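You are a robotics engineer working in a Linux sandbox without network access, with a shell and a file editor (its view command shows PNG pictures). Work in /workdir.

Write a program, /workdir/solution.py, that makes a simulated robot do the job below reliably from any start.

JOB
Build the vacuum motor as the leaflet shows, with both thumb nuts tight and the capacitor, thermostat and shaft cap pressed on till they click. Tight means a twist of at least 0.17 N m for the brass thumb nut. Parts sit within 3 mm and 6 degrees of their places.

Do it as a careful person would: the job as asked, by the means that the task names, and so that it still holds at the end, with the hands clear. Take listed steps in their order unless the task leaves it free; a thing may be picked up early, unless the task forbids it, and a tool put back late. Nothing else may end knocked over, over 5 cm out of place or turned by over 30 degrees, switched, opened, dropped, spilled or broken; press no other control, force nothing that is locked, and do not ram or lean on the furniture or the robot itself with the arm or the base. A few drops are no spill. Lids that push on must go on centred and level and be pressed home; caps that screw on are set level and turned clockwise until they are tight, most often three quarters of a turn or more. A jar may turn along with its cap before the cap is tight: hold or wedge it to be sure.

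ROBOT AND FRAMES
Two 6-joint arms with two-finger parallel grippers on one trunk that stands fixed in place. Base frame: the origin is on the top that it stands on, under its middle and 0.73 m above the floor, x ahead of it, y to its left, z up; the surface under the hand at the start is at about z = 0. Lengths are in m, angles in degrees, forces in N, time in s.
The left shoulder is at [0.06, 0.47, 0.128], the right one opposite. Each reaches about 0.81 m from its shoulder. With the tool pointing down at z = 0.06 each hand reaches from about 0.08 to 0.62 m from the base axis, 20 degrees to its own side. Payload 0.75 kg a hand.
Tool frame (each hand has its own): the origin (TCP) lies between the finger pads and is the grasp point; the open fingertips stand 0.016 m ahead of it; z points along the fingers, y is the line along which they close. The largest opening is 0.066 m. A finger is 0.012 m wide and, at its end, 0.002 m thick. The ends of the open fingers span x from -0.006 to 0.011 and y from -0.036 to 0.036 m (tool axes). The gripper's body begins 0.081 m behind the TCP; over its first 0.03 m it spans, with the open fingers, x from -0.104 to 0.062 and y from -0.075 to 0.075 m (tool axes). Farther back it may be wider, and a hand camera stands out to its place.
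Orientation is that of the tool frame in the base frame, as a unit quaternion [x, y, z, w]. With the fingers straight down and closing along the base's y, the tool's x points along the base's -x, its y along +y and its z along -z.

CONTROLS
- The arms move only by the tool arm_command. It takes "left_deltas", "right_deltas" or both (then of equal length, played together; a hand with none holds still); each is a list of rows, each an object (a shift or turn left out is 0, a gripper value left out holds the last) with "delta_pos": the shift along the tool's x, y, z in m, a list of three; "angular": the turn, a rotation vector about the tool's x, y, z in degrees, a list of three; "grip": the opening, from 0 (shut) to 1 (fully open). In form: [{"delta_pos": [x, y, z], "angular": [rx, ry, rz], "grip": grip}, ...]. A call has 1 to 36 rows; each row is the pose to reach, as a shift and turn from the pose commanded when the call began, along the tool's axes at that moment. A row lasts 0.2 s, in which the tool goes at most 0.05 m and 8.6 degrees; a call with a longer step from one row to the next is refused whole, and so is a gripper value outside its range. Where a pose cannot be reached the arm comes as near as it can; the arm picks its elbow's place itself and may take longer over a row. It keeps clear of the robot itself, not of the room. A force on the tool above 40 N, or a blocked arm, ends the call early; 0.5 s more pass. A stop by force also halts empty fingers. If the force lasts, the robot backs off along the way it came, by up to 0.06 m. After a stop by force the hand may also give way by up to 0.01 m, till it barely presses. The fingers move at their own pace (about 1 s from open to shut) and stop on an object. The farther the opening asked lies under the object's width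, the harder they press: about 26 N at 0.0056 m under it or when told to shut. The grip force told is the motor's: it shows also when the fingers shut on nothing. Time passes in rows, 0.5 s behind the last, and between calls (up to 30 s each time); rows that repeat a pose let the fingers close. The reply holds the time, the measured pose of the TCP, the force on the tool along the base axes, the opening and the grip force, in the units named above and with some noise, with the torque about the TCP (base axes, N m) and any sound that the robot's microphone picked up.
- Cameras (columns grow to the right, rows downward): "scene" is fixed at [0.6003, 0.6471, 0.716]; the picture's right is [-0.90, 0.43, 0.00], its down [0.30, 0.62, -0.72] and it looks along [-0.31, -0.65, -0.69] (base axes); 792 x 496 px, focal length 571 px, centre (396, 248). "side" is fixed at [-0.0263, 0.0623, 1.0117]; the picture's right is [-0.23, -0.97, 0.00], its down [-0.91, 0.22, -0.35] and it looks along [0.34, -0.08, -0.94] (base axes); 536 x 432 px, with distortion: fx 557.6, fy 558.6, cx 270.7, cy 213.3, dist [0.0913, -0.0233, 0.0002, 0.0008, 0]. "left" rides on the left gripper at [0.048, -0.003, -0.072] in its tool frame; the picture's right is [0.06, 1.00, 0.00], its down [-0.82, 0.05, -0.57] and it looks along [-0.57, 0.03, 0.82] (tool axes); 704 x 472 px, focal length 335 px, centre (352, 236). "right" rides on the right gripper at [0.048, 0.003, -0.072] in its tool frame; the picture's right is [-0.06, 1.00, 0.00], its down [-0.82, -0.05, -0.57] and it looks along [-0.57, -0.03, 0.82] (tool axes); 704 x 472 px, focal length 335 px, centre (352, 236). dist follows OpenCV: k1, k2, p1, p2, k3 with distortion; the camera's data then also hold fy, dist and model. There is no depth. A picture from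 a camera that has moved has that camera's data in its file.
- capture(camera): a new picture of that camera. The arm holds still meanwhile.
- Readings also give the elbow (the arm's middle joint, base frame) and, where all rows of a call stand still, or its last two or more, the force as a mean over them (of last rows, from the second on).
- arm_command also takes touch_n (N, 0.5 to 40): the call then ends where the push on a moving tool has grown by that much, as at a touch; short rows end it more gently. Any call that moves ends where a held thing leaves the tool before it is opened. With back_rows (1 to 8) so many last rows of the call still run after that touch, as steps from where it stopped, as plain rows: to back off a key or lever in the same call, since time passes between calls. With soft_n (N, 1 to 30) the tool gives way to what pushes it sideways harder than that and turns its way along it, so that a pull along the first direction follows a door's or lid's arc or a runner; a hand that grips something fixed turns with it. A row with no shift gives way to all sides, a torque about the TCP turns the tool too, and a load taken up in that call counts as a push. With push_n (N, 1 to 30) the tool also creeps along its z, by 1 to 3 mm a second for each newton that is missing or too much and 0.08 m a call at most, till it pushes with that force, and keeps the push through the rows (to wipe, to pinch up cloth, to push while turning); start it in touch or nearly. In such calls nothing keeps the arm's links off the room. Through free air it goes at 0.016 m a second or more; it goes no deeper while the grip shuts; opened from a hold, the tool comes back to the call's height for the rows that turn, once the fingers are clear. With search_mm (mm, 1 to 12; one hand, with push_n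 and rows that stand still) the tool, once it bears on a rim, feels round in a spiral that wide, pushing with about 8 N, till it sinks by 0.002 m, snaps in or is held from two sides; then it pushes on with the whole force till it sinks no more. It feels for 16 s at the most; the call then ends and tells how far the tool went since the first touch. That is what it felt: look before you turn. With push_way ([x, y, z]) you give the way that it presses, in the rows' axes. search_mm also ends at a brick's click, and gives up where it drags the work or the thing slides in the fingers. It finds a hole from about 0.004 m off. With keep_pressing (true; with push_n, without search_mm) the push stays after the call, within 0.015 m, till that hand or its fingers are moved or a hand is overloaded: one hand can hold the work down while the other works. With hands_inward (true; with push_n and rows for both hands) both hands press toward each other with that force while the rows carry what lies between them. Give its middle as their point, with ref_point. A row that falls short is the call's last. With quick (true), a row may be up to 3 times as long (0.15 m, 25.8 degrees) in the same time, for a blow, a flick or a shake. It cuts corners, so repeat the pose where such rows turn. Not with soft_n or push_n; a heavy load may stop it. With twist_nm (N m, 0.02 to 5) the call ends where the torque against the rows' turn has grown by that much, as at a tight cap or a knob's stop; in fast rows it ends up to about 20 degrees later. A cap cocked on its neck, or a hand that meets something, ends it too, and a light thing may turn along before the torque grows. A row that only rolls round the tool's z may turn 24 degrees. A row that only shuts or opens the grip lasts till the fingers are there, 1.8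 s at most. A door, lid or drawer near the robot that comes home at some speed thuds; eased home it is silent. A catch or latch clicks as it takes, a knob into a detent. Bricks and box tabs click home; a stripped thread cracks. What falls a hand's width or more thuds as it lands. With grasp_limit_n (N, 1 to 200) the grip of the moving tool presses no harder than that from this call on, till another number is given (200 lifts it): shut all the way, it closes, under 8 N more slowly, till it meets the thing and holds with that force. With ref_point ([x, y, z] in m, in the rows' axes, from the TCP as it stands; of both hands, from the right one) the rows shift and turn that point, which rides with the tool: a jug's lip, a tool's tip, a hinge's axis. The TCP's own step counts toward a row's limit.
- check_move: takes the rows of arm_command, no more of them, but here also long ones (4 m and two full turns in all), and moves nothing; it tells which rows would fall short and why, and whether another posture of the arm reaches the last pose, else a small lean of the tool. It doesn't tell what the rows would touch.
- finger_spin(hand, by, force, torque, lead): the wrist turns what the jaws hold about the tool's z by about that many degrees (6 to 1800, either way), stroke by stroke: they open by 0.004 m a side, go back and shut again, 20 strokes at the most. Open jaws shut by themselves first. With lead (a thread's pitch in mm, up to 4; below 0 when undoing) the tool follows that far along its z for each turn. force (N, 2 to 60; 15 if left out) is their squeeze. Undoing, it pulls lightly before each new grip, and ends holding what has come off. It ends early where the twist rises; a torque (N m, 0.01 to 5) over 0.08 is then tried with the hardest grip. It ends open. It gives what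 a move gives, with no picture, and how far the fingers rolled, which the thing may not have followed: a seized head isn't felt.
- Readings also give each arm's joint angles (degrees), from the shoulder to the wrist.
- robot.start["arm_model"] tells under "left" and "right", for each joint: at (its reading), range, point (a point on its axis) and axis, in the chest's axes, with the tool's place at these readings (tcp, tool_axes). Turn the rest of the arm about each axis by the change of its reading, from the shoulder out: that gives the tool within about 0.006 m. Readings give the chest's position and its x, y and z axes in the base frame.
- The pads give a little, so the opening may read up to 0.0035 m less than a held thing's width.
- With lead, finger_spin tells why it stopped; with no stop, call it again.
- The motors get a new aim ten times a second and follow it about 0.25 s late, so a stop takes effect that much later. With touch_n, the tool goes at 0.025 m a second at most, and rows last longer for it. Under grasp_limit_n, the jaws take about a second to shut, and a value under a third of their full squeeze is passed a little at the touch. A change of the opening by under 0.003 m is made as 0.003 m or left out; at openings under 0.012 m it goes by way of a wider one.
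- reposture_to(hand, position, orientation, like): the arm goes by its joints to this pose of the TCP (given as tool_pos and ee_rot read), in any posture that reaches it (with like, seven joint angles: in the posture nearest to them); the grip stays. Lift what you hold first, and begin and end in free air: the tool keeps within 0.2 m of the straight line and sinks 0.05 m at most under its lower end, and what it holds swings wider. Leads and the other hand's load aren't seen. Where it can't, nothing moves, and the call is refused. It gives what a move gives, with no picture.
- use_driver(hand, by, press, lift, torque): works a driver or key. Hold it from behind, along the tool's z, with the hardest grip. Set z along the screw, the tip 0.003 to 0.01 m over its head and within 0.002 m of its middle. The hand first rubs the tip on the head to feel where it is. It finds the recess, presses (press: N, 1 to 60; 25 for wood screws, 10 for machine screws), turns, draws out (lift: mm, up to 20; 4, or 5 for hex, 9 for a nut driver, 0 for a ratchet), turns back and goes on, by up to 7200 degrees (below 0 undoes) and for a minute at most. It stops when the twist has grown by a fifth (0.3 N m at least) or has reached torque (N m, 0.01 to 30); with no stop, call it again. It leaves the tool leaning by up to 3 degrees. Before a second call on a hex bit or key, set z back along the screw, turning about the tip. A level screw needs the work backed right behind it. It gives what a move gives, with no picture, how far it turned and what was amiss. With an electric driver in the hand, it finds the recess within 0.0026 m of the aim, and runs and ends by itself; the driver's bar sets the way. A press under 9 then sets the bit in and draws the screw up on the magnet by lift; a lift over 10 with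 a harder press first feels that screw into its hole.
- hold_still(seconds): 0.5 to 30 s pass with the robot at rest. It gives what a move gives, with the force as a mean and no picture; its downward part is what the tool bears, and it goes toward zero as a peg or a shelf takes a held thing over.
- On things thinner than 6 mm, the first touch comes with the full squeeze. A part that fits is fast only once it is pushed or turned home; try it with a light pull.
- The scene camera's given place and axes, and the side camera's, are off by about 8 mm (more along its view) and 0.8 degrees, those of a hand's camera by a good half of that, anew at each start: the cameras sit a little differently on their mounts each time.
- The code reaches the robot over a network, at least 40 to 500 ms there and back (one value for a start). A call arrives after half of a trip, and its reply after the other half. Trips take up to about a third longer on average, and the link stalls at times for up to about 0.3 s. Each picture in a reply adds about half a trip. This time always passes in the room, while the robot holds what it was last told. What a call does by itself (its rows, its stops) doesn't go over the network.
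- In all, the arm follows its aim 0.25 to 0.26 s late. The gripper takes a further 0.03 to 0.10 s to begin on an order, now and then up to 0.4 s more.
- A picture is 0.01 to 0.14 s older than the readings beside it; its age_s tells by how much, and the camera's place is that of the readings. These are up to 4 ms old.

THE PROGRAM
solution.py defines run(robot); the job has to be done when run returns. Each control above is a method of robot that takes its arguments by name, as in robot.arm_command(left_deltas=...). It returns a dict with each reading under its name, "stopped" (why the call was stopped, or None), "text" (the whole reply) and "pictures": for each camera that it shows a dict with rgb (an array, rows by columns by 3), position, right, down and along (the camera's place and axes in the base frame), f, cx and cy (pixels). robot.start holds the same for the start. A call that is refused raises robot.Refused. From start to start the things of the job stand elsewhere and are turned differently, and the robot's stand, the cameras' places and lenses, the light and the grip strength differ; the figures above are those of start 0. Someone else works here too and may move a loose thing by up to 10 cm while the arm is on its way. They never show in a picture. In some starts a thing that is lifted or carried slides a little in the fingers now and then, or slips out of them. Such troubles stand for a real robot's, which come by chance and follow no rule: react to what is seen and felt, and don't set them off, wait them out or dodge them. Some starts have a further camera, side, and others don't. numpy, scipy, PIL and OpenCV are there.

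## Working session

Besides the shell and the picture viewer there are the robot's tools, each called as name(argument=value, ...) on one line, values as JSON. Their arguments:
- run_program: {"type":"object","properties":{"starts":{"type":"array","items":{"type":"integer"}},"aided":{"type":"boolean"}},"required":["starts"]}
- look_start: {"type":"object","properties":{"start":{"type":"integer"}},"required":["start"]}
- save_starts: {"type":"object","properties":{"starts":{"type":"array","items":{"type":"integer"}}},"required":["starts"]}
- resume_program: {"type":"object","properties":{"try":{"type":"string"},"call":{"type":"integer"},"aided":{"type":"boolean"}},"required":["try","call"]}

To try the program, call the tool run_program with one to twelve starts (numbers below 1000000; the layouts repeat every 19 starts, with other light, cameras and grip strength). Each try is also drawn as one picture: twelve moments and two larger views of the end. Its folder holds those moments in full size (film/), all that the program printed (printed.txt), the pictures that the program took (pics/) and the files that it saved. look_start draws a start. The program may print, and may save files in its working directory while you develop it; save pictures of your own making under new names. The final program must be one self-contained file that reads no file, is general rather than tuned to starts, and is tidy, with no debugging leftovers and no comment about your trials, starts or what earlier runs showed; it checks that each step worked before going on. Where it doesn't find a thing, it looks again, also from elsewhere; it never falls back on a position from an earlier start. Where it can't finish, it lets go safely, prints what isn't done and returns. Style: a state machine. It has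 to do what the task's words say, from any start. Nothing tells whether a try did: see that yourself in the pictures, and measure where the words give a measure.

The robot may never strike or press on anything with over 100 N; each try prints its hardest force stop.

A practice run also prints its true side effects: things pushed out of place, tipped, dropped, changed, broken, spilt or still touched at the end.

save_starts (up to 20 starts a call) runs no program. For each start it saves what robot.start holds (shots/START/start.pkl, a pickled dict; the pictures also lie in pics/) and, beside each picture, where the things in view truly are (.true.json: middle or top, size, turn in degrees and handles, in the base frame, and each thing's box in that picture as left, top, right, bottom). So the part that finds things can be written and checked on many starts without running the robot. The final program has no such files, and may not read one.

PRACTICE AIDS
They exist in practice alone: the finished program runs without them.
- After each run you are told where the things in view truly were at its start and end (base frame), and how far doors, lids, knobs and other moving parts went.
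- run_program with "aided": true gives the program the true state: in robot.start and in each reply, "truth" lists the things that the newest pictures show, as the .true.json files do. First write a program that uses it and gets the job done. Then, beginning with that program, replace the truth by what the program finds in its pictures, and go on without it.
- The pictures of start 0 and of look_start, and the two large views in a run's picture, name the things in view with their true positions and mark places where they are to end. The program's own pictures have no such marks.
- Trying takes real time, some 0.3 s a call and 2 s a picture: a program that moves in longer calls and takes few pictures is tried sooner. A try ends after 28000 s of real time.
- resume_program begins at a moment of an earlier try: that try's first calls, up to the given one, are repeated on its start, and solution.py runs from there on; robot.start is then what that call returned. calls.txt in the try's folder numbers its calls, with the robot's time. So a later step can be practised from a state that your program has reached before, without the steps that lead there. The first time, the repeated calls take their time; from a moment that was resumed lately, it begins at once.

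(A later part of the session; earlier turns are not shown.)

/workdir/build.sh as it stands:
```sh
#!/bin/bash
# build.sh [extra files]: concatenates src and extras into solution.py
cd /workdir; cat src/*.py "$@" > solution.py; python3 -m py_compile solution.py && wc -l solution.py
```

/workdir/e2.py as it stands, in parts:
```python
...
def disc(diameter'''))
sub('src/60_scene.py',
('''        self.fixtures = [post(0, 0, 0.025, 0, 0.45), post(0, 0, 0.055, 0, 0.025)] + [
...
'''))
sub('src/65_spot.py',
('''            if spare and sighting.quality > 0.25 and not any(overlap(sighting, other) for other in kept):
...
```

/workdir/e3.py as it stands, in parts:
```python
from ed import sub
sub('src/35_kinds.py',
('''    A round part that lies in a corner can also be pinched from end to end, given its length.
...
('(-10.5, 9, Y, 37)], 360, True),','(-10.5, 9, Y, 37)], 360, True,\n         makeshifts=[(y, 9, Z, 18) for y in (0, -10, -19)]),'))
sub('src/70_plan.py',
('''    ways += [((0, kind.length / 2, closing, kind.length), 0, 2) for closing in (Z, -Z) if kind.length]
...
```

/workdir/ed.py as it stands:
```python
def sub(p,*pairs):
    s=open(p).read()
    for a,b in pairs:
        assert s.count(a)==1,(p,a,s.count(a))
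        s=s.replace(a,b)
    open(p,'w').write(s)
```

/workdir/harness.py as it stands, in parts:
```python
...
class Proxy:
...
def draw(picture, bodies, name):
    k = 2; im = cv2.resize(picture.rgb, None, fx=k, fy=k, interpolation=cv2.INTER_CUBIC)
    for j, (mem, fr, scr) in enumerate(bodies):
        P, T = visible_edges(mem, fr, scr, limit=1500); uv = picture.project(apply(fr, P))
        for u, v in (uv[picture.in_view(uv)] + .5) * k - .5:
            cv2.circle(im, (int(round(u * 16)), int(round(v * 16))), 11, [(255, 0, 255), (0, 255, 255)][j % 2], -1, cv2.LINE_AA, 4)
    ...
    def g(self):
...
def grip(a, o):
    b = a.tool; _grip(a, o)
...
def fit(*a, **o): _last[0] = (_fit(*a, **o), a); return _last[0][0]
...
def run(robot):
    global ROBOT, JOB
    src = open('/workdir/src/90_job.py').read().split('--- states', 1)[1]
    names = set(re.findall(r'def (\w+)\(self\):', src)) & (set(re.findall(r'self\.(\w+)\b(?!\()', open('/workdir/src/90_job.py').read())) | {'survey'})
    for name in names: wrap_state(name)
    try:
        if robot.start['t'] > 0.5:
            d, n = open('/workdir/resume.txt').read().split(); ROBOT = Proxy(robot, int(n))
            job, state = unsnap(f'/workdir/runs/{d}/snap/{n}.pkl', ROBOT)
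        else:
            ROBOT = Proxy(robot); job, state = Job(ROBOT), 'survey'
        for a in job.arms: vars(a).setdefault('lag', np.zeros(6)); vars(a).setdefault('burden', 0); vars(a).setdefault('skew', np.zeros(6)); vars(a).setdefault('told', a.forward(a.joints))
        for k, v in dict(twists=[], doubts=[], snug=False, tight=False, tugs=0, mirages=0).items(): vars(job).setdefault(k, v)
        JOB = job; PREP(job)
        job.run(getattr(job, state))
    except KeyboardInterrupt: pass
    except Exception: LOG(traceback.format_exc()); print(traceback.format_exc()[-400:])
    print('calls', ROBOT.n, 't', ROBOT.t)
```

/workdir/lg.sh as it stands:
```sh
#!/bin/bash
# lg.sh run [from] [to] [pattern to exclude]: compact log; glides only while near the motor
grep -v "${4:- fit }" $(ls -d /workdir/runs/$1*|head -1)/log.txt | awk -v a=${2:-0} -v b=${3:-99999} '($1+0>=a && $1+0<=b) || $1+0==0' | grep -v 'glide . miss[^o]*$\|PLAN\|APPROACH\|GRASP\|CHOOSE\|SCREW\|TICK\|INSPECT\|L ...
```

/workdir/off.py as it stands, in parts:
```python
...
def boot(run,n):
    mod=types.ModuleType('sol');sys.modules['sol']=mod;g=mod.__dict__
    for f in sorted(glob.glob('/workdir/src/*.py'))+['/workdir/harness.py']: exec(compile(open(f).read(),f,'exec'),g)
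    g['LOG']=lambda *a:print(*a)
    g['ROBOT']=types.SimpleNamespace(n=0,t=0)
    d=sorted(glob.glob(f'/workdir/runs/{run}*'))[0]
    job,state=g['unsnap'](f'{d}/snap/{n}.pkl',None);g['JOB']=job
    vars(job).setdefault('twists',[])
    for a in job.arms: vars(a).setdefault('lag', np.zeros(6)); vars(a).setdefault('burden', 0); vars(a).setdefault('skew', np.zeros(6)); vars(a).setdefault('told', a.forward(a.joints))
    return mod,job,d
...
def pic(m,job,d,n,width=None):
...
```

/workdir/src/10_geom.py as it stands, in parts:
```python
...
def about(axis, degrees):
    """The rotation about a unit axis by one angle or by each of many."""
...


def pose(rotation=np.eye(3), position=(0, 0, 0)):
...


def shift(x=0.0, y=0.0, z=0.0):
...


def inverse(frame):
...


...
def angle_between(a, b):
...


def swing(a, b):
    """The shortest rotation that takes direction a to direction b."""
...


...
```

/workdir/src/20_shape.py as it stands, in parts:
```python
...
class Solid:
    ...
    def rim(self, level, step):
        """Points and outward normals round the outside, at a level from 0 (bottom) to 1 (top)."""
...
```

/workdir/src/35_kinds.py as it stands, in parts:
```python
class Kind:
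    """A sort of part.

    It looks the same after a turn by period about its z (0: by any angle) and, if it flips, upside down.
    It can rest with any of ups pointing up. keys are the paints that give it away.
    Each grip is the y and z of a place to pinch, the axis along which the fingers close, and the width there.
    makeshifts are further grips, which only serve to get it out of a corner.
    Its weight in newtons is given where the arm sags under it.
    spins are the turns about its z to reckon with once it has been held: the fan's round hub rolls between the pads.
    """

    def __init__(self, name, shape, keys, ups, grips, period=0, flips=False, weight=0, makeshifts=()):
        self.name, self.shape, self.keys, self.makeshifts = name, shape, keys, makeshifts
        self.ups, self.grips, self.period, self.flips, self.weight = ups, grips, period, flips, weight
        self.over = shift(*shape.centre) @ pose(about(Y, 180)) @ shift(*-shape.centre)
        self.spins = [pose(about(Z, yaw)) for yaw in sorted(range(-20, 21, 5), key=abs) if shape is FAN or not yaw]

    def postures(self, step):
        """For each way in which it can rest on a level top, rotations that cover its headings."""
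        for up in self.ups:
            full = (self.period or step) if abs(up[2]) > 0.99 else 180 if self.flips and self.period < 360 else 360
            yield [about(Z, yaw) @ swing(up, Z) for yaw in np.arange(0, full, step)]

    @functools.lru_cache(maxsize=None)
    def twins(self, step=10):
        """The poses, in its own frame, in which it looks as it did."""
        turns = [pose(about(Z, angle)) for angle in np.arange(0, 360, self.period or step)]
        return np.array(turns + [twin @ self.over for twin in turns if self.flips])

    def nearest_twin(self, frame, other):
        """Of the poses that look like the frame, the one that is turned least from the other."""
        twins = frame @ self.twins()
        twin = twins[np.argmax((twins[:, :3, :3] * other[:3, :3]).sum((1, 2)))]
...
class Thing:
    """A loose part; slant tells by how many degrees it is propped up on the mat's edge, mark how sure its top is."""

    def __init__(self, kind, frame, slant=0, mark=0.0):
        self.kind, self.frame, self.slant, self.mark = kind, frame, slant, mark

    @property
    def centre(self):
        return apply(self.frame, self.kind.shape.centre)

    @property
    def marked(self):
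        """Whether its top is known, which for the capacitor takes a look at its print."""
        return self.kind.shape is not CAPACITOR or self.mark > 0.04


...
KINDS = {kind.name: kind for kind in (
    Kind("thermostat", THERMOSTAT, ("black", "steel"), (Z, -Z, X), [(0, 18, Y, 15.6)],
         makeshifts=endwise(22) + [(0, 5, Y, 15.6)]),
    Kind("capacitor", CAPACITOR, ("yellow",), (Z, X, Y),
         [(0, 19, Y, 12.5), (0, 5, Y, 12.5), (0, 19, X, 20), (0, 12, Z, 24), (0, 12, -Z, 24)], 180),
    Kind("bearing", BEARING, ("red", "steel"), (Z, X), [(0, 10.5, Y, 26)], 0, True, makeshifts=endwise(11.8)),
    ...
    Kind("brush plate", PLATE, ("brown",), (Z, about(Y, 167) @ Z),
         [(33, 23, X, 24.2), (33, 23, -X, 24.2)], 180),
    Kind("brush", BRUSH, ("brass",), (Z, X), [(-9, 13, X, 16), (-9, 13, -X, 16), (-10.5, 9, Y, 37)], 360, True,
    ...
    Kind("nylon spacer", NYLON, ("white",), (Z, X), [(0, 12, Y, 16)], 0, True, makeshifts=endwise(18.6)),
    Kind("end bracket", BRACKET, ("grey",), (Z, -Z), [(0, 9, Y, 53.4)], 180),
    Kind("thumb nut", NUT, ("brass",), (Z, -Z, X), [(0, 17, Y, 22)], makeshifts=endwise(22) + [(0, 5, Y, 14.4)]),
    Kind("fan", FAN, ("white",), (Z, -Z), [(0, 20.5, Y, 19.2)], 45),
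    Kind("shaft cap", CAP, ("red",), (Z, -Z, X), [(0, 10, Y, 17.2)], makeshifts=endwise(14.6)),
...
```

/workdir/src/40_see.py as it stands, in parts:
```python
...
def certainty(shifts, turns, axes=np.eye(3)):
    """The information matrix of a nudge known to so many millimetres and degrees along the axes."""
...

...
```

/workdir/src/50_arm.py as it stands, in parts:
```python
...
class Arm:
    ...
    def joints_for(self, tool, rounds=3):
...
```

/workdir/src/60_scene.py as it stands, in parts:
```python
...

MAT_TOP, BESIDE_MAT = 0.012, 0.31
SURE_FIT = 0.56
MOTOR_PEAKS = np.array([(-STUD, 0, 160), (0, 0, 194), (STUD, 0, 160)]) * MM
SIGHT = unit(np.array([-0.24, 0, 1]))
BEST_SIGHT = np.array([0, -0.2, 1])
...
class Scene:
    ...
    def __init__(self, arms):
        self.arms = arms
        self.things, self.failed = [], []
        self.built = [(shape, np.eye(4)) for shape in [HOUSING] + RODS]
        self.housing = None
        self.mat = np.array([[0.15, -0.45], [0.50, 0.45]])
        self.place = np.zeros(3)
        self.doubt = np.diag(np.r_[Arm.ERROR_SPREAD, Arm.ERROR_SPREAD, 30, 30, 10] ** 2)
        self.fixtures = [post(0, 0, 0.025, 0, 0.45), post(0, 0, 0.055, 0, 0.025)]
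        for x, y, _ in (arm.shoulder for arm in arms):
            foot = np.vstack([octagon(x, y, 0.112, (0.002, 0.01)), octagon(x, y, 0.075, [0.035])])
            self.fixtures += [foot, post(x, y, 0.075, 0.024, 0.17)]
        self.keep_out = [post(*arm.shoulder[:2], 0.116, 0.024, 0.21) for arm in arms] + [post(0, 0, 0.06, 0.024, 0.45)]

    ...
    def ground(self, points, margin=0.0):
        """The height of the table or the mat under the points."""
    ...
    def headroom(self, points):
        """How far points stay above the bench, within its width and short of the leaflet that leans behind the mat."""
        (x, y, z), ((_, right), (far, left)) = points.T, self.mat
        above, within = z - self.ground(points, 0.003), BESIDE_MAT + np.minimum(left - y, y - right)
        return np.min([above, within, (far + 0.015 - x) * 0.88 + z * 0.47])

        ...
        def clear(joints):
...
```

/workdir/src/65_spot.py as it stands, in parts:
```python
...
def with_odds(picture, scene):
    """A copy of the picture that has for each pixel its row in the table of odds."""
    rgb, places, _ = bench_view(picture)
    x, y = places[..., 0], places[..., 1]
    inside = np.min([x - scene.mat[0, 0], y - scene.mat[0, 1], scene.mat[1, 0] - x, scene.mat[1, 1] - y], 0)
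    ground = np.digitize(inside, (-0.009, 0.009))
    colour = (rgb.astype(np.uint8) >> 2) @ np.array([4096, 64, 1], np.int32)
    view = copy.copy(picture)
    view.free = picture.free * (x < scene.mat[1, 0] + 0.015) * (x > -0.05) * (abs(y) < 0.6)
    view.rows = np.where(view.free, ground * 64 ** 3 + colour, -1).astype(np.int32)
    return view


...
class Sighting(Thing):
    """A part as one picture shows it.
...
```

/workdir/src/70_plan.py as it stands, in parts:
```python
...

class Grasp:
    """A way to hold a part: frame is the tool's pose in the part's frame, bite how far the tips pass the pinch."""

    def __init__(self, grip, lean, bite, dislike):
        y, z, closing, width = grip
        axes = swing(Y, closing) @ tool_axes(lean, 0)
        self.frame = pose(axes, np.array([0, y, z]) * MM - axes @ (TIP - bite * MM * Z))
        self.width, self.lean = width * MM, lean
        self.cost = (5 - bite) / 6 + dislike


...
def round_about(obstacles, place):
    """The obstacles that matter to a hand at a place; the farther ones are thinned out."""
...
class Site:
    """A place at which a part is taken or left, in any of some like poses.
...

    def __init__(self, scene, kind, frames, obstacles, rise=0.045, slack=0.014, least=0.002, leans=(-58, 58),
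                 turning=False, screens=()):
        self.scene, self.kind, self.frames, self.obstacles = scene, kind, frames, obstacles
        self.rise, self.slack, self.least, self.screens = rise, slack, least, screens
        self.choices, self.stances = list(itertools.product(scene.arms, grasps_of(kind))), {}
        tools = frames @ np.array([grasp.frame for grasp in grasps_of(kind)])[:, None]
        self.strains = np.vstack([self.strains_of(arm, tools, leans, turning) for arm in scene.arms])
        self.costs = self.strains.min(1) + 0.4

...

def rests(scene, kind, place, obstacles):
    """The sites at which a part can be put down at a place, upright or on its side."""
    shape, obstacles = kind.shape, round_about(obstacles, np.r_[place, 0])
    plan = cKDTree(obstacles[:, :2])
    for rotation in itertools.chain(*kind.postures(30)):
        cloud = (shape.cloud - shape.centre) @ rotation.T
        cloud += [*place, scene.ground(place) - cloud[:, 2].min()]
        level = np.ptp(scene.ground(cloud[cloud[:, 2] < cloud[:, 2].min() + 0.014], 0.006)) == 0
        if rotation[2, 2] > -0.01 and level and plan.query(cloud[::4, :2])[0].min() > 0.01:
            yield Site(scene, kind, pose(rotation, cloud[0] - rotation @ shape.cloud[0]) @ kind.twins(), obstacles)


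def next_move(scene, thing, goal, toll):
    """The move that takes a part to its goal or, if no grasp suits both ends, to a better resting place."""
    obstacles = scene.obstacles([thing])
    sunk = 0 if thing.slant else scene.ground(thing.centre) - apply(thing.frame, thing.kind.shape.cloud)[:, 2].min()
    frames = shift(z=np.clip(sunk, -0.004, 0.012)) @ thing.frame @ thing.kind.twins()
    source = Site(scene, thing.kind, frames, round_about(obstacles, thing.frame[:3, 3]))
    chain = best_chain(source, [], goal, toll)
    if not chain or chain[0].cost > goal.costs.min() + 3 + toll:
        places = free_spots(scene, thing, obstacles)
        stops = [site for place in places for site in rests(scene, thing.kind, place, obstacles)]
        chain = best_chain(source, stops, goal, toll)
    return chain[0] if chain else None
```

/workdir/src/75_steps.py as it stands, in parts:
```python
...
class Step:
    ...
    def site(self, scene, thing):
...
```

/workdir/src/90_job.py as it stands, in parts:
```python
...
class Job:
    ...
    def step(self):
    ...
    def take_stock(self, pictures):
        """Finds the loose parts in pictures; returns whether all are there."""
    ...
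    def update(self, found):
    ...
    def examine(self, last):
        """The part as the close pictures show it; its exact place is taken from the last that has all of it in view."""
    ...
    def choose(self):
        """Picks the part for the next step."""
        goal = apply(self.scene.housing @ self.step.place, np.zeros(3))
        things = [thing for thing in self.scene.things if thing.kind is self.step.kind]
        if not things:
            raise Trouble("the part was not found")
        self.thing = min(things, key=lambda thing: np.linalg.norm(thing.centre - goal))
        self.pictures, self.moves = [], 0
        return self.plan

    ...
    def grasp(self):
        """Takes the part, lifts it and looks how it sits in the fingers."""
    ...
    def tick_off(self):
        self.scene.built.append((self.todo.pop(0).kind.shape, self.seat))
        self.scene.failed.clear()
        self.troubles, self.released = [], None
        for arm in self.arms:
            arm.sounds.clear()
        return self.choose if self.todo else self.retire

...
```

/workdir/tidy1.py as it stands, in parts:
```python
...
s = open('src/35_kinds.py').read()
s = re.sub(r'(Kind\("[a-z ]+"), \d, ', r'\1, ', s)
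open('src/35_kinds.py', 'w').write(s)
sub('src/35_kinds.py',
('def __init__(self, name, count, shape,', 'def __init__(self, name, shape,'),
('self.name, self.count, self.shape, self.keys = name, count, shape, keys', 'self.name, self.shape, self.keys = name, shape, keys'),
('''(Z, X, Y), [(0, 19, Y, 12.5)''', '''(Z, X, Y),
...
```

```bash
cd /workdir; python3 - <<'E'
from ed import sub
sub('src/60_scene.py',
('''MAT_TOP, BESIDE_MAT = 0.012, 0.31
''','''MAT_TOP, BESIDE_MAT = 0.012, 0.31
# How far behind the mat a hand may go and parts are looked for: as a rule, and when one may have rolled to the leaflet.
NARROW_VERGE, WIDE_VERGE = (0.015, 0.015), (0.032, 0.075)
'''),
('''        self.mat = np.array([[0.15, -0.45], [0.50, 0.45]])
''','''        self.mat, self.verge = np.array([[0.15, -0.45], [0.50, 0.45]]), NARROW_VERGE
'''),
('(far + 0.015 - x) * 0.88','(far + self.verge[0] - x) * 0.88'))
sub('src/65_spot.py',('(x < scene.mat[1, 0] + 0.015)','(x < scene.mat[1, 0] + scene.verge[1])'))
sub('src/90_job.py',
('''        if not things:
            raise''','''        if not things:
            self.scene.verge = WIDE_VERGE
            raise'''),
('''        self.troubles, self.released = [], None
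''','''        self.troubles, self.released, self.scene.verge = [], None, NARROW_VERGE
'''))
sub('src/35_kinds.py',
('''    @functools.lru_cache(maxsize=None)
    def twins(''','''    def brinks(self, step):
        """Level rotations, each with one that is tipped about the line of the grip and from which it drops back."""
        levels = about(Z, np.arange(0, 360, step))
        return zip(levels, levels @ about(self.grips[0][2], 55))

    @functools.lru_cache(maxsize=None)
    def twins('''),
('''    @property
    def marked(''','''    @property
    def overturned(self):
        """Whether it lies upside down and has no side on which it could rest on the way back."""
        return self.frame[2, 2] < -0.1 and all(up[2] for up in self.kind.ups)

    @property
    def marked('''),
('''[(0, 9, Y, 53.4)], 180)''','''[(0, 9, Y, 53.4)], 180, makeshifts=[(0, 3, Y, 53.4)])'''),
('''(Z, -Z), [(0, 20.5, Y, 19.2)], 45)''','''(Z, -Z, about(Y, 142) @ Z), [(0, 20.5, Y, 19.2)], 45,
         makeshifts=[(0, 3, Y, 50)])'''))
sub('src/70_plan.py',
('''def rests(scene, kind, place, obstacles):
    """The sites at which a part can be put down at a place, upright or on its side."""
    shape, obstacles = kind.shape, round_about(obstacles, np.r_[place, 0])
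    plan = cKDTree(obstacles[:, :2])
    for rotation in itertools.chain(*kind.postures(30)):
        cloud = (shape.cloud - shape.centre) @ rotation.T
        cloud += [*place, scene.ground(place) - cloud[:, 2].min()]
        level = np.ptp(scene.ground(cloud[cloud[:, 2] < cloud[:, 2].min() + 0.014], 0.006)) == 0
        if rotation[2, 2] > -0.01 and level and plan.query(cloud[::4, :2])[0].min() > 0.01:
            yield Site(scene, kind, pose(rotation, cloud[0] - rotation @ shape.cloud[0]) @ kind.twins(), obstacles)
''','''def rests(scene, thing, place, obstacles):
    """The sites at which a part can be left at a place: upright, on its side or, if overturned, tipped on its rim."""
    kind, shape, obstacles = thing.kind, thing.kind.shape, round_about(obstacles, np.r_[place, 0])
    plan, leans = cKDTree(obstacles[:, :2]), (-85, 85) if thing.overturned else USUAL_LEANS
    stable = [(rotation, rotation) for rotation in itertools.chain(*kind.postures(30))]
    for rotation, held in kind.brinks(30) if thing.overturned else stable:
        cloud = (shape.cloud - shape.centre) @ rotation.T
        cloud += [*place, scene.ground(place) - cloud[:, 2].min()]
        level = np.ptp(scene.ground(cloud[cloud[:, 2] < cloud[:, 2].min() + 0.014], 0.006)) == 0
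        if rotation[2, 2] > -0.01 and level and plan.query(cloud[::4, :2])[0].min() > 0.01:
            foot = (shape.cloud @ held[2]).argmin()
            frame = pose(held, np.r_[cloud[foot, :2], cloud[:, 2].min()] - held @ shape.cloud[foot])
            yield Site(scene, kind, frame @ kind.twins(), obstacles, leans=leans)
'''),
('rests(scene, thing.kind, place, obstacles)]','rests(scene, thing, place, obstacles)]'),
('leans=(-58, 58),','leans=USUAL_LEANS,'),
('''class Grasp:
''','''USUAL_LEANS = (-58, 58)


class Grasp:
'''))
sub('off.py',("    vars(job).setdefault('twists',[])","    vars(job).setdefault('twists',[]);vars(job.scene).setdefault('verge',g['NARROW_VERGE'])"))
E
sed -n 70,140p harness.py; cat > t101.py <<'E'
from off import *
import time
m,job,d=boot('052_start104',int(sys.argv[1]))
np.set_printoptions(precision=3,suppress=True)
caps=[int(l.split()[0]) for l in open(d+'/calls.txt') if 'capture' in l]
ps=[pic(m,job,d,n,.066) for n in caps if int(sys.argv[1])<n<=int(sys.argv[2])]
job.scene.verge=m.WIDE_VERGE
t=time.time();print(len(ps),job.take_stock(ps),time.time()-t)
for th in job.scene.things:print(th.kind.name,th.centre,th.slant,round(m.angle_between(th.frame[:3,2],m.Z)))
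t=time.time();job.choose();print(job.plan());mv=job.move
if mv:
    tool=mv.start@mv.grasp.frame;print(mv.arm.name,mv.grasp.lean,mv.grasp.width,mv.cost,tool[2,:3],tool[:3,2],time.time()-t)
E
cat > t102.py <<'E'
from off import *
import time
m,job,d=boot('052_start111',421)
np.set_printoptions(precision=3,suppress=True)
job.choose()
job.pictures=[pic(m,job,d,n) for n in (423,425)]
job.update(job.examine([]))
t=time.time();print(job.plan());mv=job.move
if mv:
    for fr in (mv.start,mv.end):
        tool=fr@mv.grasp.frame;print(mv.arm.name,mv.grasp.lean,mv.grasp.width,mv.cost,fr[2,:3],'lean',np.degrees(np.arctan2(-tool[2,0],-tool[2,2])),tool[:3,3],mv.arm.joints_for(tool),time.time()-t)
E
python3 t101.py 356 395 > /tmp/a.txt 2>&1 & python3 t102.py; wait; cat /tmp/a.txt
```

```text
    LOG(f'    seen {o.kind.name} q{o.quality:.2f} lead {o.lead:.2f} n{len(job.pictures)} at', mm(o.centre), 'moved', mm(o.centre - job.thing.centre), f'{o.kind.difference(o.frame, job.thing.frame):.0f}deg tilt {angle_between(o.frame[:3,2],Z):.0f}', f'mark {o.mark:.2f}' if o.mark else ''); return o
Job.examine = examine
def wrap_state(name):
    f = getattr(Job, name)
    def g(self):
        os.makedirs('snap', exist_ok=True); snapshot((self, name), f'snap/{ROBOT.n}.pkl') if not os.path.exists(f'snap/{ROBOT.n}.pkl') else None
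        if STOP(self, name) or time.time() > LIMIT[0] or LIMIT[1] > 12: LOG('ABORT'); raise KeyboardInterrupt
        try: out = f(self)
        except (Trouble, ROBOT.Refused) as t: LIMIT[1] += 1; LOG('  TROUBLE', t); print('TROUBLE', ROBOT.n, self.todo[0].kind.name if self.todo else '', name, t); raise
        if name in ('screw', 'tighten'):
            a = self.carry.arm; w = inverse(self.carry.goal) @ a.wrist_at(a.tool) @ shift(z=TIP[2]); LOG(f'   stroke sw{np.ptp(self.sweep):.0f} {self.turned:.0f} tips{mm(w[:3,3])} w{a.width*1e3:.1f} tw', *TW); TW.clear()
        if name == 'plan' and self.move: mv = self.move; LOG('  move', mv.arm.name, 'lean', mv.grasp.lean, mm(mv.grasp.width), f'cost {mv.cost:.1f}', 'goal' if mv.target is self.goal else mm(mv.end[:3, 3]))
        return out
    g.__name__ = name; setattr(Job, name, g)
_glide, _press, _watch = Arm.glide, Arm.press, Job.watch
def state_of(a):
    r = a.reply; c = JOB.carry
    return (f"off {show_pose(c.offset)} " if c and c.members and c.arm is a else '') + f"F{r[a.name+'_contact_force']} M{r[a.name+'_moment']} w{a.width*1e3:.1f} {r['stopped'] or ''} {a.sounds or ''}"
def glide(a, goal, **o):
    out = _glide(a, goal, **o); g = gap(goal @ shift(*TIP), a.tool @ shift(*TIP))
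    LOG('   glide', a.name[0], 'miss', mm(g[:3]), np.degrees(g[3:]).round(1), state_of(a)); return out
def press(a, goal, force, **o):
    out = _press(a, goal, force, **o); LOG('   press', force, state_of(a)); return out
def watch(job):
    out = _watch(job); c = job.carry; LOG('  WATCH', show_pose(c.offset), 'play', show_pose(c.play), 'held', show_pose(c.grasp.frame @ c.held)); return out
_send = Arm.send
def send(a, aims, grip=None):
    q0, a0, sag = a.joints.copy(), a.aim.copy(), a.lag.copy(); out = _send(a, aims, grip); r = a.reply
    with open('sends.pkl', 'ab') as f: pickle.dump((ROBOT.n, a.name, q0, a0, np.array(aims), a.joints.copy(), sag, r[a.name + '_contact_force'], r[a.name + '_moment'], ROBOT.t, out), f)
    return out
Arm.send = send
TW = []
_grip = Arm.grip
def grip(a, o):
    b = a.tool; _grip(a, o)
    if o == 0 and JOB.move: LOG('   gripped miss', mm(gap(JOB.move.start @ JOB.move.grasp.frame @ shift(*TIP), a.tool @ shift(*TIP))[:3]), f'w{a.width*1e3:.1f}')
Arm.grip = grip
_shove, _shows, _check, _pot = Arm.shove, Scene.seats_shown, Carry.check, print_on_top
_wring = Arm.wring
def wring(a, roll):
    out = _wring(a, roll); TW.append(f'{out*100:.0f}'); return out
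Arm.wring = wring
def shove(a, goal): _shove(a, goal); LOG('   shove', state_of(a))
_fit = fit; _last = [None]
def fit(*a, **o): _last[0] = (_fit(*a, **o), a); return _last[0][0]
def shows(sc, picture, kind, seat):
    shape = kind.shape; res = _shows(sc, picture, kind, seat); f, a = _last[0]; out = bool(res)
    if shape is FAN: LOG('   spins', [(round(s, 2), round(heading((inverse(seat) @ q)[:3, 0]))) for s, q in res])
    if len(a[1]) == 1:
        _drawn[1].append((a[1], f.frame, a[4])); draw(picture, _drawn[1], f'{ROBOT.n:04d}_{picture.arm.name}')
        LOG(f'  SHOWS {picture.arm.name[0]} {out} {f.score:.2f} shown {f.shown:.2f}', show_pose(inverse(a[2] @ shift(*shape.centre)) @ f.frame @ shift(*shape.centre)))
    else: LOG(f'  SHOWS {picture.arm.name[0]} no motor {f.score:.2f} shown {f.shown:.2f}')
    return res
def check(c, picture):
    before = c.held; _check(c, picture); LOG('  CHECK held', show_pose(c.grasp.frame @ c.held), f'w{c.arm.width*1e3:.1f}', 'SLID' if np.linalg.norm(gap(before @ shift(*c.kind.shape.centre), c.held @ shift(*c.kind.shape.centre))[:3]) > 0.0025 else '')
Arm.shove, Scene.seats_shown, Carry.check = shove, shows, check
_cw = Carry.watch; _adopted = []; _adopt = Carry.adopt
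def adopt(c, g): _adopted.append(1); _adopt(c, g)
Carry.adopt = adopt
def cwatch(c, picture):
    before = c.spot; _adopted.clear(); out = _cw(c, picture)
    if _adopted: LOG('  WIDE', picture.arm.name, show_pose(inverse(before) @ c.spot))
    return out
Carry.watch = cwatch
Arm.glide, Arm.press, Job.watch = glide, press, watch
def STOP(job, name): return False
def PREP(job): pass
LIMIT = [time.time() + 130 * 60, 0]
def run(robot):
    global ROBOT, JOB
    seen brush plate q1.52 lead 1.36 n2 at [320.9 257.5  29.4] moved [ 0.7 -0.5  0.1] 12deg tilt 167 
<bound method Job.approach of <sol.Job object at 0x7f98ff945be0>>
left 140 0.0242 4.946315 [-0.231  0.005 -0.973] lean -39.677011265232956 [0.277 0.247 0.033] [-70.434  10.266 130.219  48.488  61.362  70.662] 0.4213998317718506
left 140 0.0242 4.946315 [0.    0.819 0.574] lean 85.00000000002693 [0.249 0.255 0.097] [ -86.658   24.115  127.886   62.576  100.599 -151.922] 0.42263221740722656
18 True 21.624068021774292
end bracket [ 0.461 -0.002  0.019] 0 1
brush plate [0.458 0.311 0.029] 0 0
armature [0.533 0.205 0.018] 48 92
stand [0.388 0.23  0.026] 0 1
fan [ 0.442 -0.147  0.024] 0 1
nylon spacer [ 0.377 -0.178  0.022] 0 1
bearing [0.289 0.223 0.017] 0 1
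nylon spacer [ 0.248 -0.046  0.022] 0 0
thumb nut [ 0.237 -0.081  0.023] 0 1
thumb nut [ 0.421 -0.263  0.023] 0 0
shaft cap [ 0.32  -0.245  0.019] 0 1
brush [0.464 0.108 0.02 ] 0 1
brush [ 0.498 -0.109  0.02 ] 0 1
<bound method Job.approach of <sol.Job object at 0x7f4fb5fadbe0>>
left -90 0.0223 2.586763 [-0.036  0.355 -0.934] [ 0.352 -0.061 -0.934] 1.543886423110962
```

```bash
cd /workdir; sed -n 140,170p harness.py; cat > exp.py <<'E'
def PREP(job):
    job.scene.verge = NARROW_VERGE; job.n0 = len(job.todo)
def STOP(job, name): return len(job.todo) < job.n0 or len(job.troubles) > 3
E
echo "052_start111 421" > resume.txt; ./build.sh harness.py exp.py; python3 lint.py
```

```text
    global ROBOT, JOB
    src = open('/workdir/src/90_job.py').read().split('--- states', 1)[1]
    names = set(re.findall(r'def (\w+)\(self\):', src)) & (set(re.findall(r'self\.(\w+)\b(?!\()', open('/workdir/src/90_job.py').read())) | {'survey'})
    for name in names: wrap_state(name)
    try:
        if robot.start['t'] > 0.5:
            d, n = open('/workdir/resume.txt').read().split(); ROBOT = Proxy(robot, int(n))
            job, state = unsnap(f'/workdir/runs/{d}/snap/{n}.pkl', ROBOT)
        else:
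            ROBOT = Proxy(robot); job, state = Job(ROBOT), 'survey'
        for a in job.arms: vars(a).setdefault('lag', np.zeros(6)); vars(a).setdefault('burden', 0); vars(a).setdefault('skew', np.zeros(6)); vars(a).setdefault('told', a.forward(a.joints))
        for k, v in dict(twists=[], doubts=[], snug=False, tight=False, tugs=0, mirages=0).items(): vars(job).setdefault(k, v)
        JOB = job; PREP(job)
        job.run(getattr(job, state))
    except KeyboardInterrupt: pass
    except Exception: LOG(traceback.format_exc()); print(traceback.format_exc()[-400:])
    print('calls', ROBOT.n, 't', ROBOT.t)
2752 solution.py
unused globals ['io', '_pot', '_log', 'json']
unused method P persistent_id
unused method P reducer_override
unused method U persistent_load
unused attrs {'last', '__name__'}
unused local draw {'T'}
unused local grip {'b'}
unused local STOP {'name', 'job'}
unused local PREP {'job'}
unused local run {'JOB'}
unused local STOP {'name'}
unused local outline {'eye'}
unused local persistent_id {'s'}
unused local reducer_override {'s'}
unused local persistent_load {'s'}
UNDEFINED top s
UNDEFINED top t
UNDEFINED top angle
UNDEFINED top y
UNDEFINED top kind
UNDEFINED top i
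UNDEFINED top z
UNDEFINED top x0
UNDEFINED top x1
UNDEFINED top y0
UNDEFINED top y1
UNDEFINED top piece
UNDEFINED top x
UNDEFINED top points
UNDEFINED top index
UNDEFINED top name
UNDEFINED top rod
UNDEFINED LOG ROBOT
UNDEFINED fit_and_learn ROBOT
UNDEFINED examine ROBOT
UNDEFINED g ROBOT
UNDEFINED state_of JOB
UNDEFINED send ROBOT
UNDEFINED grip JOB
UNDEFINED shows ROBOT
UNDEFINED run ROBOT
```

resume_program(try="052_start111", call=421)

```text
start 111: the program ran to its end; ended at 974 s after 72 calls; force stops 0; side effects: none; picture: runs/053_start111/film.png
truly, at the start (base frame, m): motor housing middle [0.364, 0.051, 0.092], turned -177.0 degrees; ball bearing middle [0.249, -0.047, 0.018], turned -29.0 degrees; ball bearing middle [0.156, -0.015, 0.012], turned -123.0 degrees; long steel spacer middle [0.279, 0.397, 0.028], turned 59.0 degrees; short nylon spacer middle [0.24, 0.013, 0.022], turned -122.0 degrees; long steel spacer middle [0.141, 0.278, 0.016], turned -89.0 degrees; short nylon spacer middle [0.334, -0.267, 0.022], turned 173.0 degrees; field coil middle [0.31, 0.315, 0.03], turned -90.0 degrees; armature middle [0.279, 0.229, 0.031], turned -100.0 degrees; brush plate middle [0.41, 0.255, 0.029], turned -90.0 degrees; carbon brush middle [0.44, -0.071, 0.021], turned 177.0 degrees; carbon brush middle [0.316, -0.162, 0.021], turned 127.0 degrees; end bracket middle [0.385, -0.11, 0.019], turned -90.0 degrees; cooling fan middle [0.268, -0.28, 0.024], turned -163.0 degrees; brass thumb nut middle [0.374, -0.276, 0.023], turned -12.0 degrees; brass thumb nut middle [0.267, -0.335, 0.023], turned 177.0 degrees
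truly, at the end (base frame, m): motor housing middle [0.364, 0.051, 0.092], turned -177.0 degrees; ball bearing middle [0.364, 0.051, 0.062], turned -72.0 degrees; ball bearing middle [0.156, -0.015, 0.012], turned -124.0 degrees; long steel spacer middle [0.326, 0.048, 0.072], turned -89.0 degrees; short nylon spacer middle [0.24, 0.013, 0.022], turned -122.0 degrees; long steel spacer middle [0.402, 0.052, 0.072], turned 144.0 degrees; short nylon spacer middle [0.334, -0.267, 0.022], turned 173.0 degrees; field coil middle [0.364, 0.05, 0.099], turned 2.0 degrees; armature middle [0.364, 0.051, 0.124], turned 46.0 degrees; brush plate middle [0.365, 0.05, 0.127], turned -178.0 degrees; carbon brush middle [0.44, -0.071, 0.021], turned 177.0 degrees; carbon brush middle [0.316, -0.162, 0.021], turned 127.0 degrees; end bracket middle [0.385, -0.11, 0.019], turned -90.0 degrees; cooling fan middle [0.268, -0.28, 0.024], turned -163.0 degrees; brass thumb nut middle [0.374, -0.276, 0.023], turned -12.0 degrees; brass thumb nut middle [0.267, -0.335, 0.023], turned 177.0 degrees
calls 493 t 972.6
```

```bash
cd /workdir; W=200 ./lg.sh 053_start111 421 470 | cut -c1-200 | head -40; sed -i 's/job.scene.verge = NARROW_VERGE/job.scene.verge = WIDE_VERGE/' exp.py; echo "052_start104 356" > resume.txt; ./build.sh harness.py exp.py
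```

```text
421 0s move left lean 140 24.2 cost 3.9 [262.4 262.6 52.8]
425 845s seen brush plate q1.73 lead 1.13 n0 at [321.8 257.6 28.9] moved [1.7 -0.3 -0.3] 12deg tilt 167 
425 845s move left lean 140 24.2 cost 5.0 [262.4 262.6 52.8]
429 851s seen brush plate q1.80 lead 1.10 n0 at [321.4 257.7 29.2] moved [-0.5 0. 0.3] 0deg tilt 167 
434 860s gripped miss [-0.5 0.5 -1.1] w23.0
436 862s CHECK held [0.2 -0.7 -0.8] [0.1 -0.4 0.] w23.0 
436 862s PUT_DOWN brush plate cpu6 21:55 140MB
439 872s CHECK held [0.1 -0.6 -1.] [0.6 -0.4 -0.1] w23.0 
444 882s move left lean 30 24.2 cost 2.0 goal
449 892s seen brush plate q1.88 lead 0.79 n0 at [243.3 250.9 30.2] moved [-30.8 -17.2 -32.2] 55deg tilt 0 
451 898s seen brush plate q1.88 lead 0.81 n1 at [243.3 250.9 30.2] moved [-30.8 -17.2 -32.2] 55deg tilt 0 
451 898s move left lean -5 24.2 cost 1.8 goal
455 906s seen brush plate q1.93 lead 0.90 n1 at [243.1 250.6 30.3] moved [-0.2 -0.3 0.2] 0deg tilt 1 
460 916s gripped miss [0.5 -0.2 -0.4] w23.0
462 919s CHECK held [0. 0.1 -0.6] [-0.1 0.1 0.1] w23.0 
462 919s BRING brush plate cpu14 21:56 152MB
465 932s INSERT brush plate cpu16 21:56 152MB
467 932s CHECK held [-0. 0.1 -0.7] [-0.3 0.1 -0.] w23.0 
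467 932s WATCH [-0.5 1.6 19.4] [-0.2 0.1 -0.1] play [0.1 0.3 0.1] [-0.1 0.1 -0.] held [-0.1 0.1 -0.4] [-0.5 0.2 0.]
468 936s off [-0.5 -0.1 12.7] [-0.1 -0.4 -0.2] F[5.3, -3.8, 4.5] w23.0 
470 936s CHECK held [0. 0. -0.6] [-0.2 0.3 0.2] w23.0 
470 936s WATCH [-0.5 -0.1 11.9] [0.2 -0.2 -0.] play [0.1 0.4 0.1] [-0.2 0. -0.] held [-0. -0. -0.5] [-0.3 0.4 0.2]
2752 solution.py
```

resume_program(try="052_start104", call=356)

```text
start 104: the program ran to its end; ended at 880 s after 97 calls; force stops 0; side effects: none; picture: runs/054_start104/film.png
truly, at the start (base frame, m): motor housing middle [0.32, 0.09, 0.092], turned -90.0 degrees; ball bearing middle [0.289, 0.218, 0.018], turned 167.0 degrees; ball bearing middle [0.203, 0.098, 0.012], turned -110.0 degrees; long steel spacer middle [0.185, 0.27, 0.016], turned 33.0 degrees; short nylon spacer middle [0.247, -0.05, 0.022], turned 12.0 degrees; long steel spacer middle [0.25, 0.408, 0.028], turned -87.0 degrees; short nylon spacer middle [0.375, -0.183, 0.022], turned -8.0 degrees; field coil middle [0.385, 0.451, 0.03], turned -58.0 degrees; armature middle [0.49, 0.197, 0.031], turned 164.0 degrees; brush plate middle [0.46, 0.305, 0.029], turned -90.0 degrees; carbon brush middle [0.464, 0.103, 0.021], turned -150.0 degrees; carbon brush middle [0.495, -0.117, 0.021], turned 170.0 degrees; end bracket middle [0.46, -0.008, 0.019], turned 93.0 degrees; cooling fan middle [0.44, -0.154, 0.024], turned -178.0 degrees; brass thumb nut middle [0.236, -0.085, 0.023], turned 90.0 degrees; brass thumb nut middle [0.419, -0.269, 0.023], turned -125.0 degrees
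truly, at the end (base frame, m): motor housing middle [0.32, 0.09, 0.092], turned -90.0 degrees; ball bearing middle [0.289, 0.218, 0.018], turned 167.0 degrees; ball bearing middle [0.32, 0.09, 0.062], turned -105.0 degrees; long steel spacer middle [0.321, 0.127, 0.072], turned 146.0 degrees; short nylon spacer middle [0.247, -0.05, 0.022], turned 12.0 degrees; long steel spacer middle [0.32, 0.051, 0.072], turned 40.0 degrees; short nylon spacer middle [0.375, -0.183, 0.022], turned -8.0 degrees; field coil middle [0.321, 0.089, 0.099], turned -89.0 degrees; armature middle [0.32, 0.09, 0.124], turned 66.0 degrees; brush plate middle [0.46, 0.305, 0.029], turned -90.0 degrees; carbon brush middle [0.464, 0.103, 0.021], turned -150.0 degrees; carbon brush middle [0.495, -0.117, 0.021], turned 170.0 degrees; end bracket middle [0.46, -0.008, 0.019], turned 93.0 degrees; cooling fan middle [0.44, -0.154, 0.024], turned -178.0 degrees; brass thumb nut middle [0.236, -0.085, 0.023], turned 90.0 degrees; brass thumb nut middle [0.419, -0.269, 0.023], turned -125.0 degrees
calls 453 t 878.9
```

```bash
cd /workdir; W=160 ./lg.sh 054_start104 356 425 | cut -c1-160 | head -20; cp -r src src_bak_054; cat > t103.py <<'E'
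from off import *
import time
m,job,d=boot('052_start111',421)
np.set_printoptions(precision=3,suppress=True)
rng=np.random.default_rng(0)
sc=job.scene;sc.failed.clear()
for name,up in (('brush plate',m.about(m.Y,167)@m.Z),('end bracket',-m.Z),('fan',m.about(m.Y,142)@m.Z),('fan',-m.Z)):
    k=m.KINDS[name];step=[s for s in m.STEPS if s.kind is k][0];old=[t for t in sc.things if t.kind is k][0];res=[]
    for i in range(6):
        R=m.about(m.Z,rng.uniform(0,360))@m.swing(up,m.Z);c=(k.shape.cloud-k.shape.centre)@R.T
        p=np.r_[old.centre[:2],0.012-c[:,2].min()]
        th=m.Thing(k,m.pose(R,p-R@k.shape.centre));sc.things.remove(old);sc.things.append(th)
        mv=m.next_move(sc,th,step.site(sc,th),0.4)
        sc.things.remove(th);sc.things.append(old)
        if mv:
            L=[round(np.degrees(np.arctan2(-(fr@mv.grasp.frame)[2,0],-(fr@mv.grasp.frame)[2,2]))) for fr in (mv.start,mv.end)]
            res.append((L,round(mv.grasp.width*1e3),round(float(mv.cost),1)))
        else:res.append(None)
    print(name,up,res,flush=True)
E
(python3 t103.py > /tmp/a.txt 2>&1; tail -15 specs.txt | head -5 | xargs -n1 python3 t97.py >> /tmp/a.txt 2>&1) & head -7 specs.txt | xargs -n1 python3 t97.py; wait; cat /tmp/a.txt
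```

```text
356 0s SEARCH armature cpu2 22:02 53MB
393 739s move left lean -80 22.3 cost 3.4 [108. -225.3 17.8]
398 766s seen armature q1.07 lead 0.77 n0 at [533.1 204.2 18.1] moved [-1.5 -2. 0.8] 3deg tilt 90 
403 774s gripped miss [0.5 0.9 1.8] w22.5
405 777s CHECK held [-3.8 0.1 -0.7] [0. 2.1 0.] w22.3 
405 777s PUT_DOWN armature cpu26 22:03 169MB
409 788s CHECK held [-3.4 -0.1 -0.6] [-0.1 2. 0.] w22.3 
414 797s move right lean 50 22.3 cost 2.9 goal
418 808s seen armature q0.98 lead 0.86 n0 at [170.9 -173.2 16.6] moved [22.9 -15.1 0.6] 1deg tilt 90 
420 813s seen armature q0.98 lead 0.47 n1 at [170.9 -173.2 16.6] moved [22.9 -15.1 0.6] 1deg tilt 90 
420 813s move right lean 50 22.3 cost 3.0 goal
422 818s seen armature q1.12 lead 0.66 n1 at [168.9 -172. 16.4] moved [-2. 1.2 -0.2] 1deg tilt 90 
049_start100:54:-1:54 16 19 19 gone [] new [] least [('end bra[408, -155, 19]', 1.0)]
049_start101:58:-1:58 16 19 19 gone [] new [] least [('shaft c[146, -290, 9]', 0.77)]
049_start101:354:317:354 17 13 13 gone [] new [] least [('nylon s[155, -11, 9]', 0.86)]
049_start73:62:-1:62 16 19 19 gone [] new [] least [('end bra[395, -106, 19]', 1.0)]
049_start73:161:124:161 17 18 18 gone [] new [] least [('stand[348, 178, 26]', 0.95)]
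049_start88:56:-1:56 16 19 19 gone [] new [] least [('brush[377, -233, 20]', 0.97)]
049_start88:289:253:289 17 15 15 gone [] new [] least [('steel s[309, -97, 20]', 0.92)]
brush plate [ 0.225  0.    -0.974] [None, ([-40, 85], 24, 5.3), ([-40, 85], 24, 5.1), ([-40, 85], 24, 5.1), ([-40, 85], 24, 4.9), ([-40, 85], 24, 4.9)]
end bracket [-0. -0. -1.] [None, None, None, None, None, None]
fan [ 0.616  0.    -0.788] [([-52, 35], 50, 4.6), ([-22, 65], 50, 5.6), ([-37, 50], 50, 4.7), ([-22, 65], 50, 5.4), ([-52, 35], 50, 4.6), ([-37, 50], 50, 4.7)]
fan [-0. -0. -1.] [([-60, 65], 50, 9.4), ([-60, 65], 50, 9.4), ([-60, 65], 50, 9.3), ([-60, 65], 50, 9.5), None, None]
049_start98:58:-1:58 16 19 19 gone [] new [] least [('bearing[317, -120, 17]', 0.87)]
049_start98:899:863:899 17 5 5 gone [] new [] least [('stand[391, 226, 24]', 1.0)]
049_start99:60:-1:60 16 19 19 gone [] new [] least [('armatur[484, 11, 29]', 0.95)]
048_start79:206:170:206 17 17 17 gone [] new [] least [('armatur[335, 245, 30]', 0.86)]
048_start79:295:254:295 19 16 16 gone [] new [] least [('armatur[335, 245, 29]', 0.99)]
```

```bash
cd /workdir; python3 - <<'E'
from ed import sub
sub('src/35_kinds.py',
('''    Its weight in newtons''','''    One that has no side to rest on drops back on its foot from a tilt of brink degrees about the line of its grip.
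    Its weight in newtons'''),
('weight=0, makeshifts=()):','weight=0, makeshifts=(), brink=0):'),
('self.keys, self.makeshifts = name, shape, keys, makeshifts','self.keys, self.makeshifts, self.brink = name, shape, keys, makeshifts, brink'),
('"""Level rotations, each with one that is tipped about the line of the grip and from which it drops back."""','"""Upright rotations that cover its headings, each with the one that is tipped to the brink."""'),
('about(self.grips[0][2], 55)','about(self.grips[0][2], self.brink)'),
('''        """Whether it lies upside down and has no side on which it could rest on the way back."""
        return self.frame[2, 2] < -0.1 and all(up[2] for up in self.kind.ups)''','''        """Whether it lies upside down and has to be tipped back."""
        return self.frame[2, 2] < -0.1 and self.kind.brink > 0'''),
('(33, 23, -X, 24.2)], 180)','(33, 23, -X, 24.2)], 180, brink=55)'),
('''[(0, 9, Y, 53.4)], 180, makeshifts=[(0, 3, Y, 53.4)])''','''[(0, 9, Y, 53.4)], 180,
         makeshifts=[(0, 3, Y, 53.4)], brink=70)'''),
('makeshifts=[(0, 3, Y, 50)])','makeshifts=[(0, 3, Y, 50)], brink=60)'))
sub('src/70_plan.py',
('USUAL_LEANS = (-58, 58)','USUAL_LEANS, TIPPING_LEANS = (-58, 58), (-85, 85)'),
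('(-85, 85) if thing.overturned else USUAL_LEANS','TIPPING_LEANS if thing.overturned else USUAL_LEANS'))
E
python3 t103.py; W=170 ./lg.sh 052_start109 0 2000 | cut -c1-170 | grep -n -B4 "TROUBLE" | head -50
```

```text
brush plate [ 0.225  0.    -0.974] [None, ([-40, 85], 24, 5.3), ([-40, 85], 24, 5.1), ([-40, 85], 24, 5.1), ([-40, 85], 24, 4.9), ([-40, 85], 24, 4.9)]
end bracket [-0. -0. -1.] [([-30, 80], 53, 10.4), ([-40, 70], 53, 5.4), ([-40, 70], 53, 5.2), ([-40, 70], 53, 5.2), ([-40, 70], 53, 4.9), ([-40, 70], 53, 5.0)]
fan [ 0.616  0.    -0.788] [([-52, 30], 50, 4.5), ([-22, 60], 50, 5.3), ([-37, 45], 50, 4.5), ([-22, 60], 50, 5.1), ([-52, 30], 50, 4.5), ([-37, 45], 50, 4.5)]
fan [-0. -0. -1.] [([60, -60], 50, 7.5), ([60, -60], 50, 7.5), ([60, -60], 50, 7.5), ([60, -60], 50, 7.5), ([60, -60], 50, 7.4), ([60, -60], 50, 7.5)]
118-275 570s gripped miss [0.6 0.9 -0.5] w55.7
119-277 572s CHECK held [2.1 0.1 0.1] [0.2 -1.5 -0.2] w55.7 
120-277 572s BRING field coil cpu114 20:54 202MB
121-278 577s ! arm_command stopped in row 9 (left hand): the held thing left the tool; the commanded pose is now the measured one ['stopped in row 9 (left hand): the held thi
122:278 577s TROUBLE the part slipped
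--
124-284 589s SEARCH field coil cpu115 20:54 202MB
125-320 641s move left lean -10 55.4 cost 2.1 goal
126-324 674s seen field coil q0.63 lead 0.74 n0 at [375.4 320.9 37.3] moved [-1.8 2.5 7.3] 6deg tilt 2 
127-329 684s gripped miss [-1.2 -0.8 -0.9] w57.0
128:331 686s TROUBLE the part is not in the fingers
--
130-344 710s SEARCH field coil cpu150 20:57 213MB
131-384 767s move left lean 5 55.4 cost 1.3 goal
132-388 802s seen field coil q0.85 lead 0.56 n0 at [377.2 320.8 32.1] moved [-2.7 -0.3 1.9] 2deg tilt 0 
133-393 812s gripped miss [-0.9 0.2 -1.] w56.8
134:395 814s TROUBLE the part is not in the fingers
--
136-408 839s SEARCH field coil cpu190 21:01 199MB
137-448 894s move left lean 20 55.4 cost 2.4 goal
138-452 930s seen field coil q0.52 lead 0.48 n0 at [380.7 320.4 32.2] moved [-0.4 2.9 1.8] 5deg tilt 1 
139-457 939s gripped miss [0.1 -1.6 -0.5] w57.3
140:459 942s TROUBLE the part is not in the fingers
--
144-512 1050s seen field coil q0.63 lead 0.73 n0 at [378.3 322.1 29.8] moved [-2.7 0.8 -0.1] 8deg tilt 0 
145-512 1050s move left lean -10 55.4 cost 2.0 goal
146-516 1055s seen field coil q0.55 lead 0.67 n0 at [379.5 322.6 35.5] moved [1.2 0.5 5.7] 4deg tilt 0 
147-521 1064s gripped miss [0.2 -0.4 -0.] w56.7
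148:523 1067s TROUBLE the part is not in the fingers
--
258-746 1514s off [1.9 1.3 -12.1] [0.3 0.2 -0.1] F[5.2, 19.5, 4.0] w14.6 
259-750 1518s SHOWS l True 0.61 shown 1.00 [0.7 1.8 -0.5] [-0.4 0.9 0.3]
260-751 1518s SHOWS r True 0.75 shown 1.00 [0.7 1.1 -0.8] [-0.8 0.1 0.3]
261-751 1518s move right lean 10 16.0 cost 1.2 [160. -10.5 0.]
262:758 1534s TROUBLE the part is not where it was
```

```bash
cd /workdir; grep -n "^COIL" -B3 -A5 src/30_parts.py; cat > t100.py <<'E'
from off import *
m,job,d=boot('052_start109',324)
ps=[pic(m,job,d,n,.066) for n in (322,324)]
np.set_printoptions(precision=3,suppress=True);th=[t for t in job.scene.things if t.kind.name=='field coil'][0];print(th.centre,m.angle_between(th.frame[:3,2],m.Z))
ims=[]
sh=th.kind.shape
for p in ps:
    v=m.with_odds(p,job.scene);best=None
    for ty in (-30,-15,0,15,30):
      for tx in (-30,-15,0,15,30):
        mid=m.inverse(p.camera)@th.frame@m.shift(*sh.centre)@m.pose(m.about(m.Y,ty)@m.about(m.X,tx))
        f=m.fit(v,[(sh,m.shift(*-sh.centre))],mid,m.certainty(5,8),slide=30,tries=12)
        s=m.Sighting(th.kind,v,f,0)
        if best is None or s.quality>best.quality:best=s;sc=f.score
    s=best;print(s.quality,sc,s.frame[2,:3],s.centre)
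    m.draw(p,[([(s.kind.shape,np.eye(4))],m.inverse(p.camera)@s.frame,())],'x')
    ims.append(cv2.imread('dbg/x.jpg')[:550,370:1040])
cv2.imwrite('v/a.png',cv2.resize(np.hstack(ims),None,fx=1.2,fy=1.2))
E
python3 t100.py
```

```text
41-BEARING = Shape(disc(26, 0, 11.8, "steel", bore=21), disc(21, 0.1, 11.7, "red", bore=15),
42-                disc(15, 0, 11.8, "steel", bore=9.6), step=1)
43-SPACER = Shape(disc(16, 0, 32, "steel", bore=6.5), step=1)
44:COIL = Shape(plate([(46, 11), (24.7, 27.7)], 7, 29, "iron", holes=STUD_HOLES + [(0, 0, 19.5)]),
45-             *windings(0, 7), *windings(29, 36))
46-ARMATURE = Shape(
47-    disc(9, 0, 21.5, "steel"), disc(13, 21.5, 27.5, "steel"), disc(13.5, 27.5, 30.5, "copper", top=27),
48-    disc(27, 30.5, 40, "copper", top=31), disc(35.6, 40, 67, "iron"), disc(32.5, 67, 80.6, "copper", top=26),
49-    disc(22.3, 80.6, 105.7, "copper"), disc(9, 105.7, 160, "steel"))
[0.375 0.321 0.037] 1.521175672006719
1.4442889507235015 0.6614841543712268 [-0.277  0.205  0.939] [0.373 0.319 0.04 ]
1.332480940809096 0.6247068700305499 [-0.273  0.186  0.944] [0.373 0.319 0.039]
```

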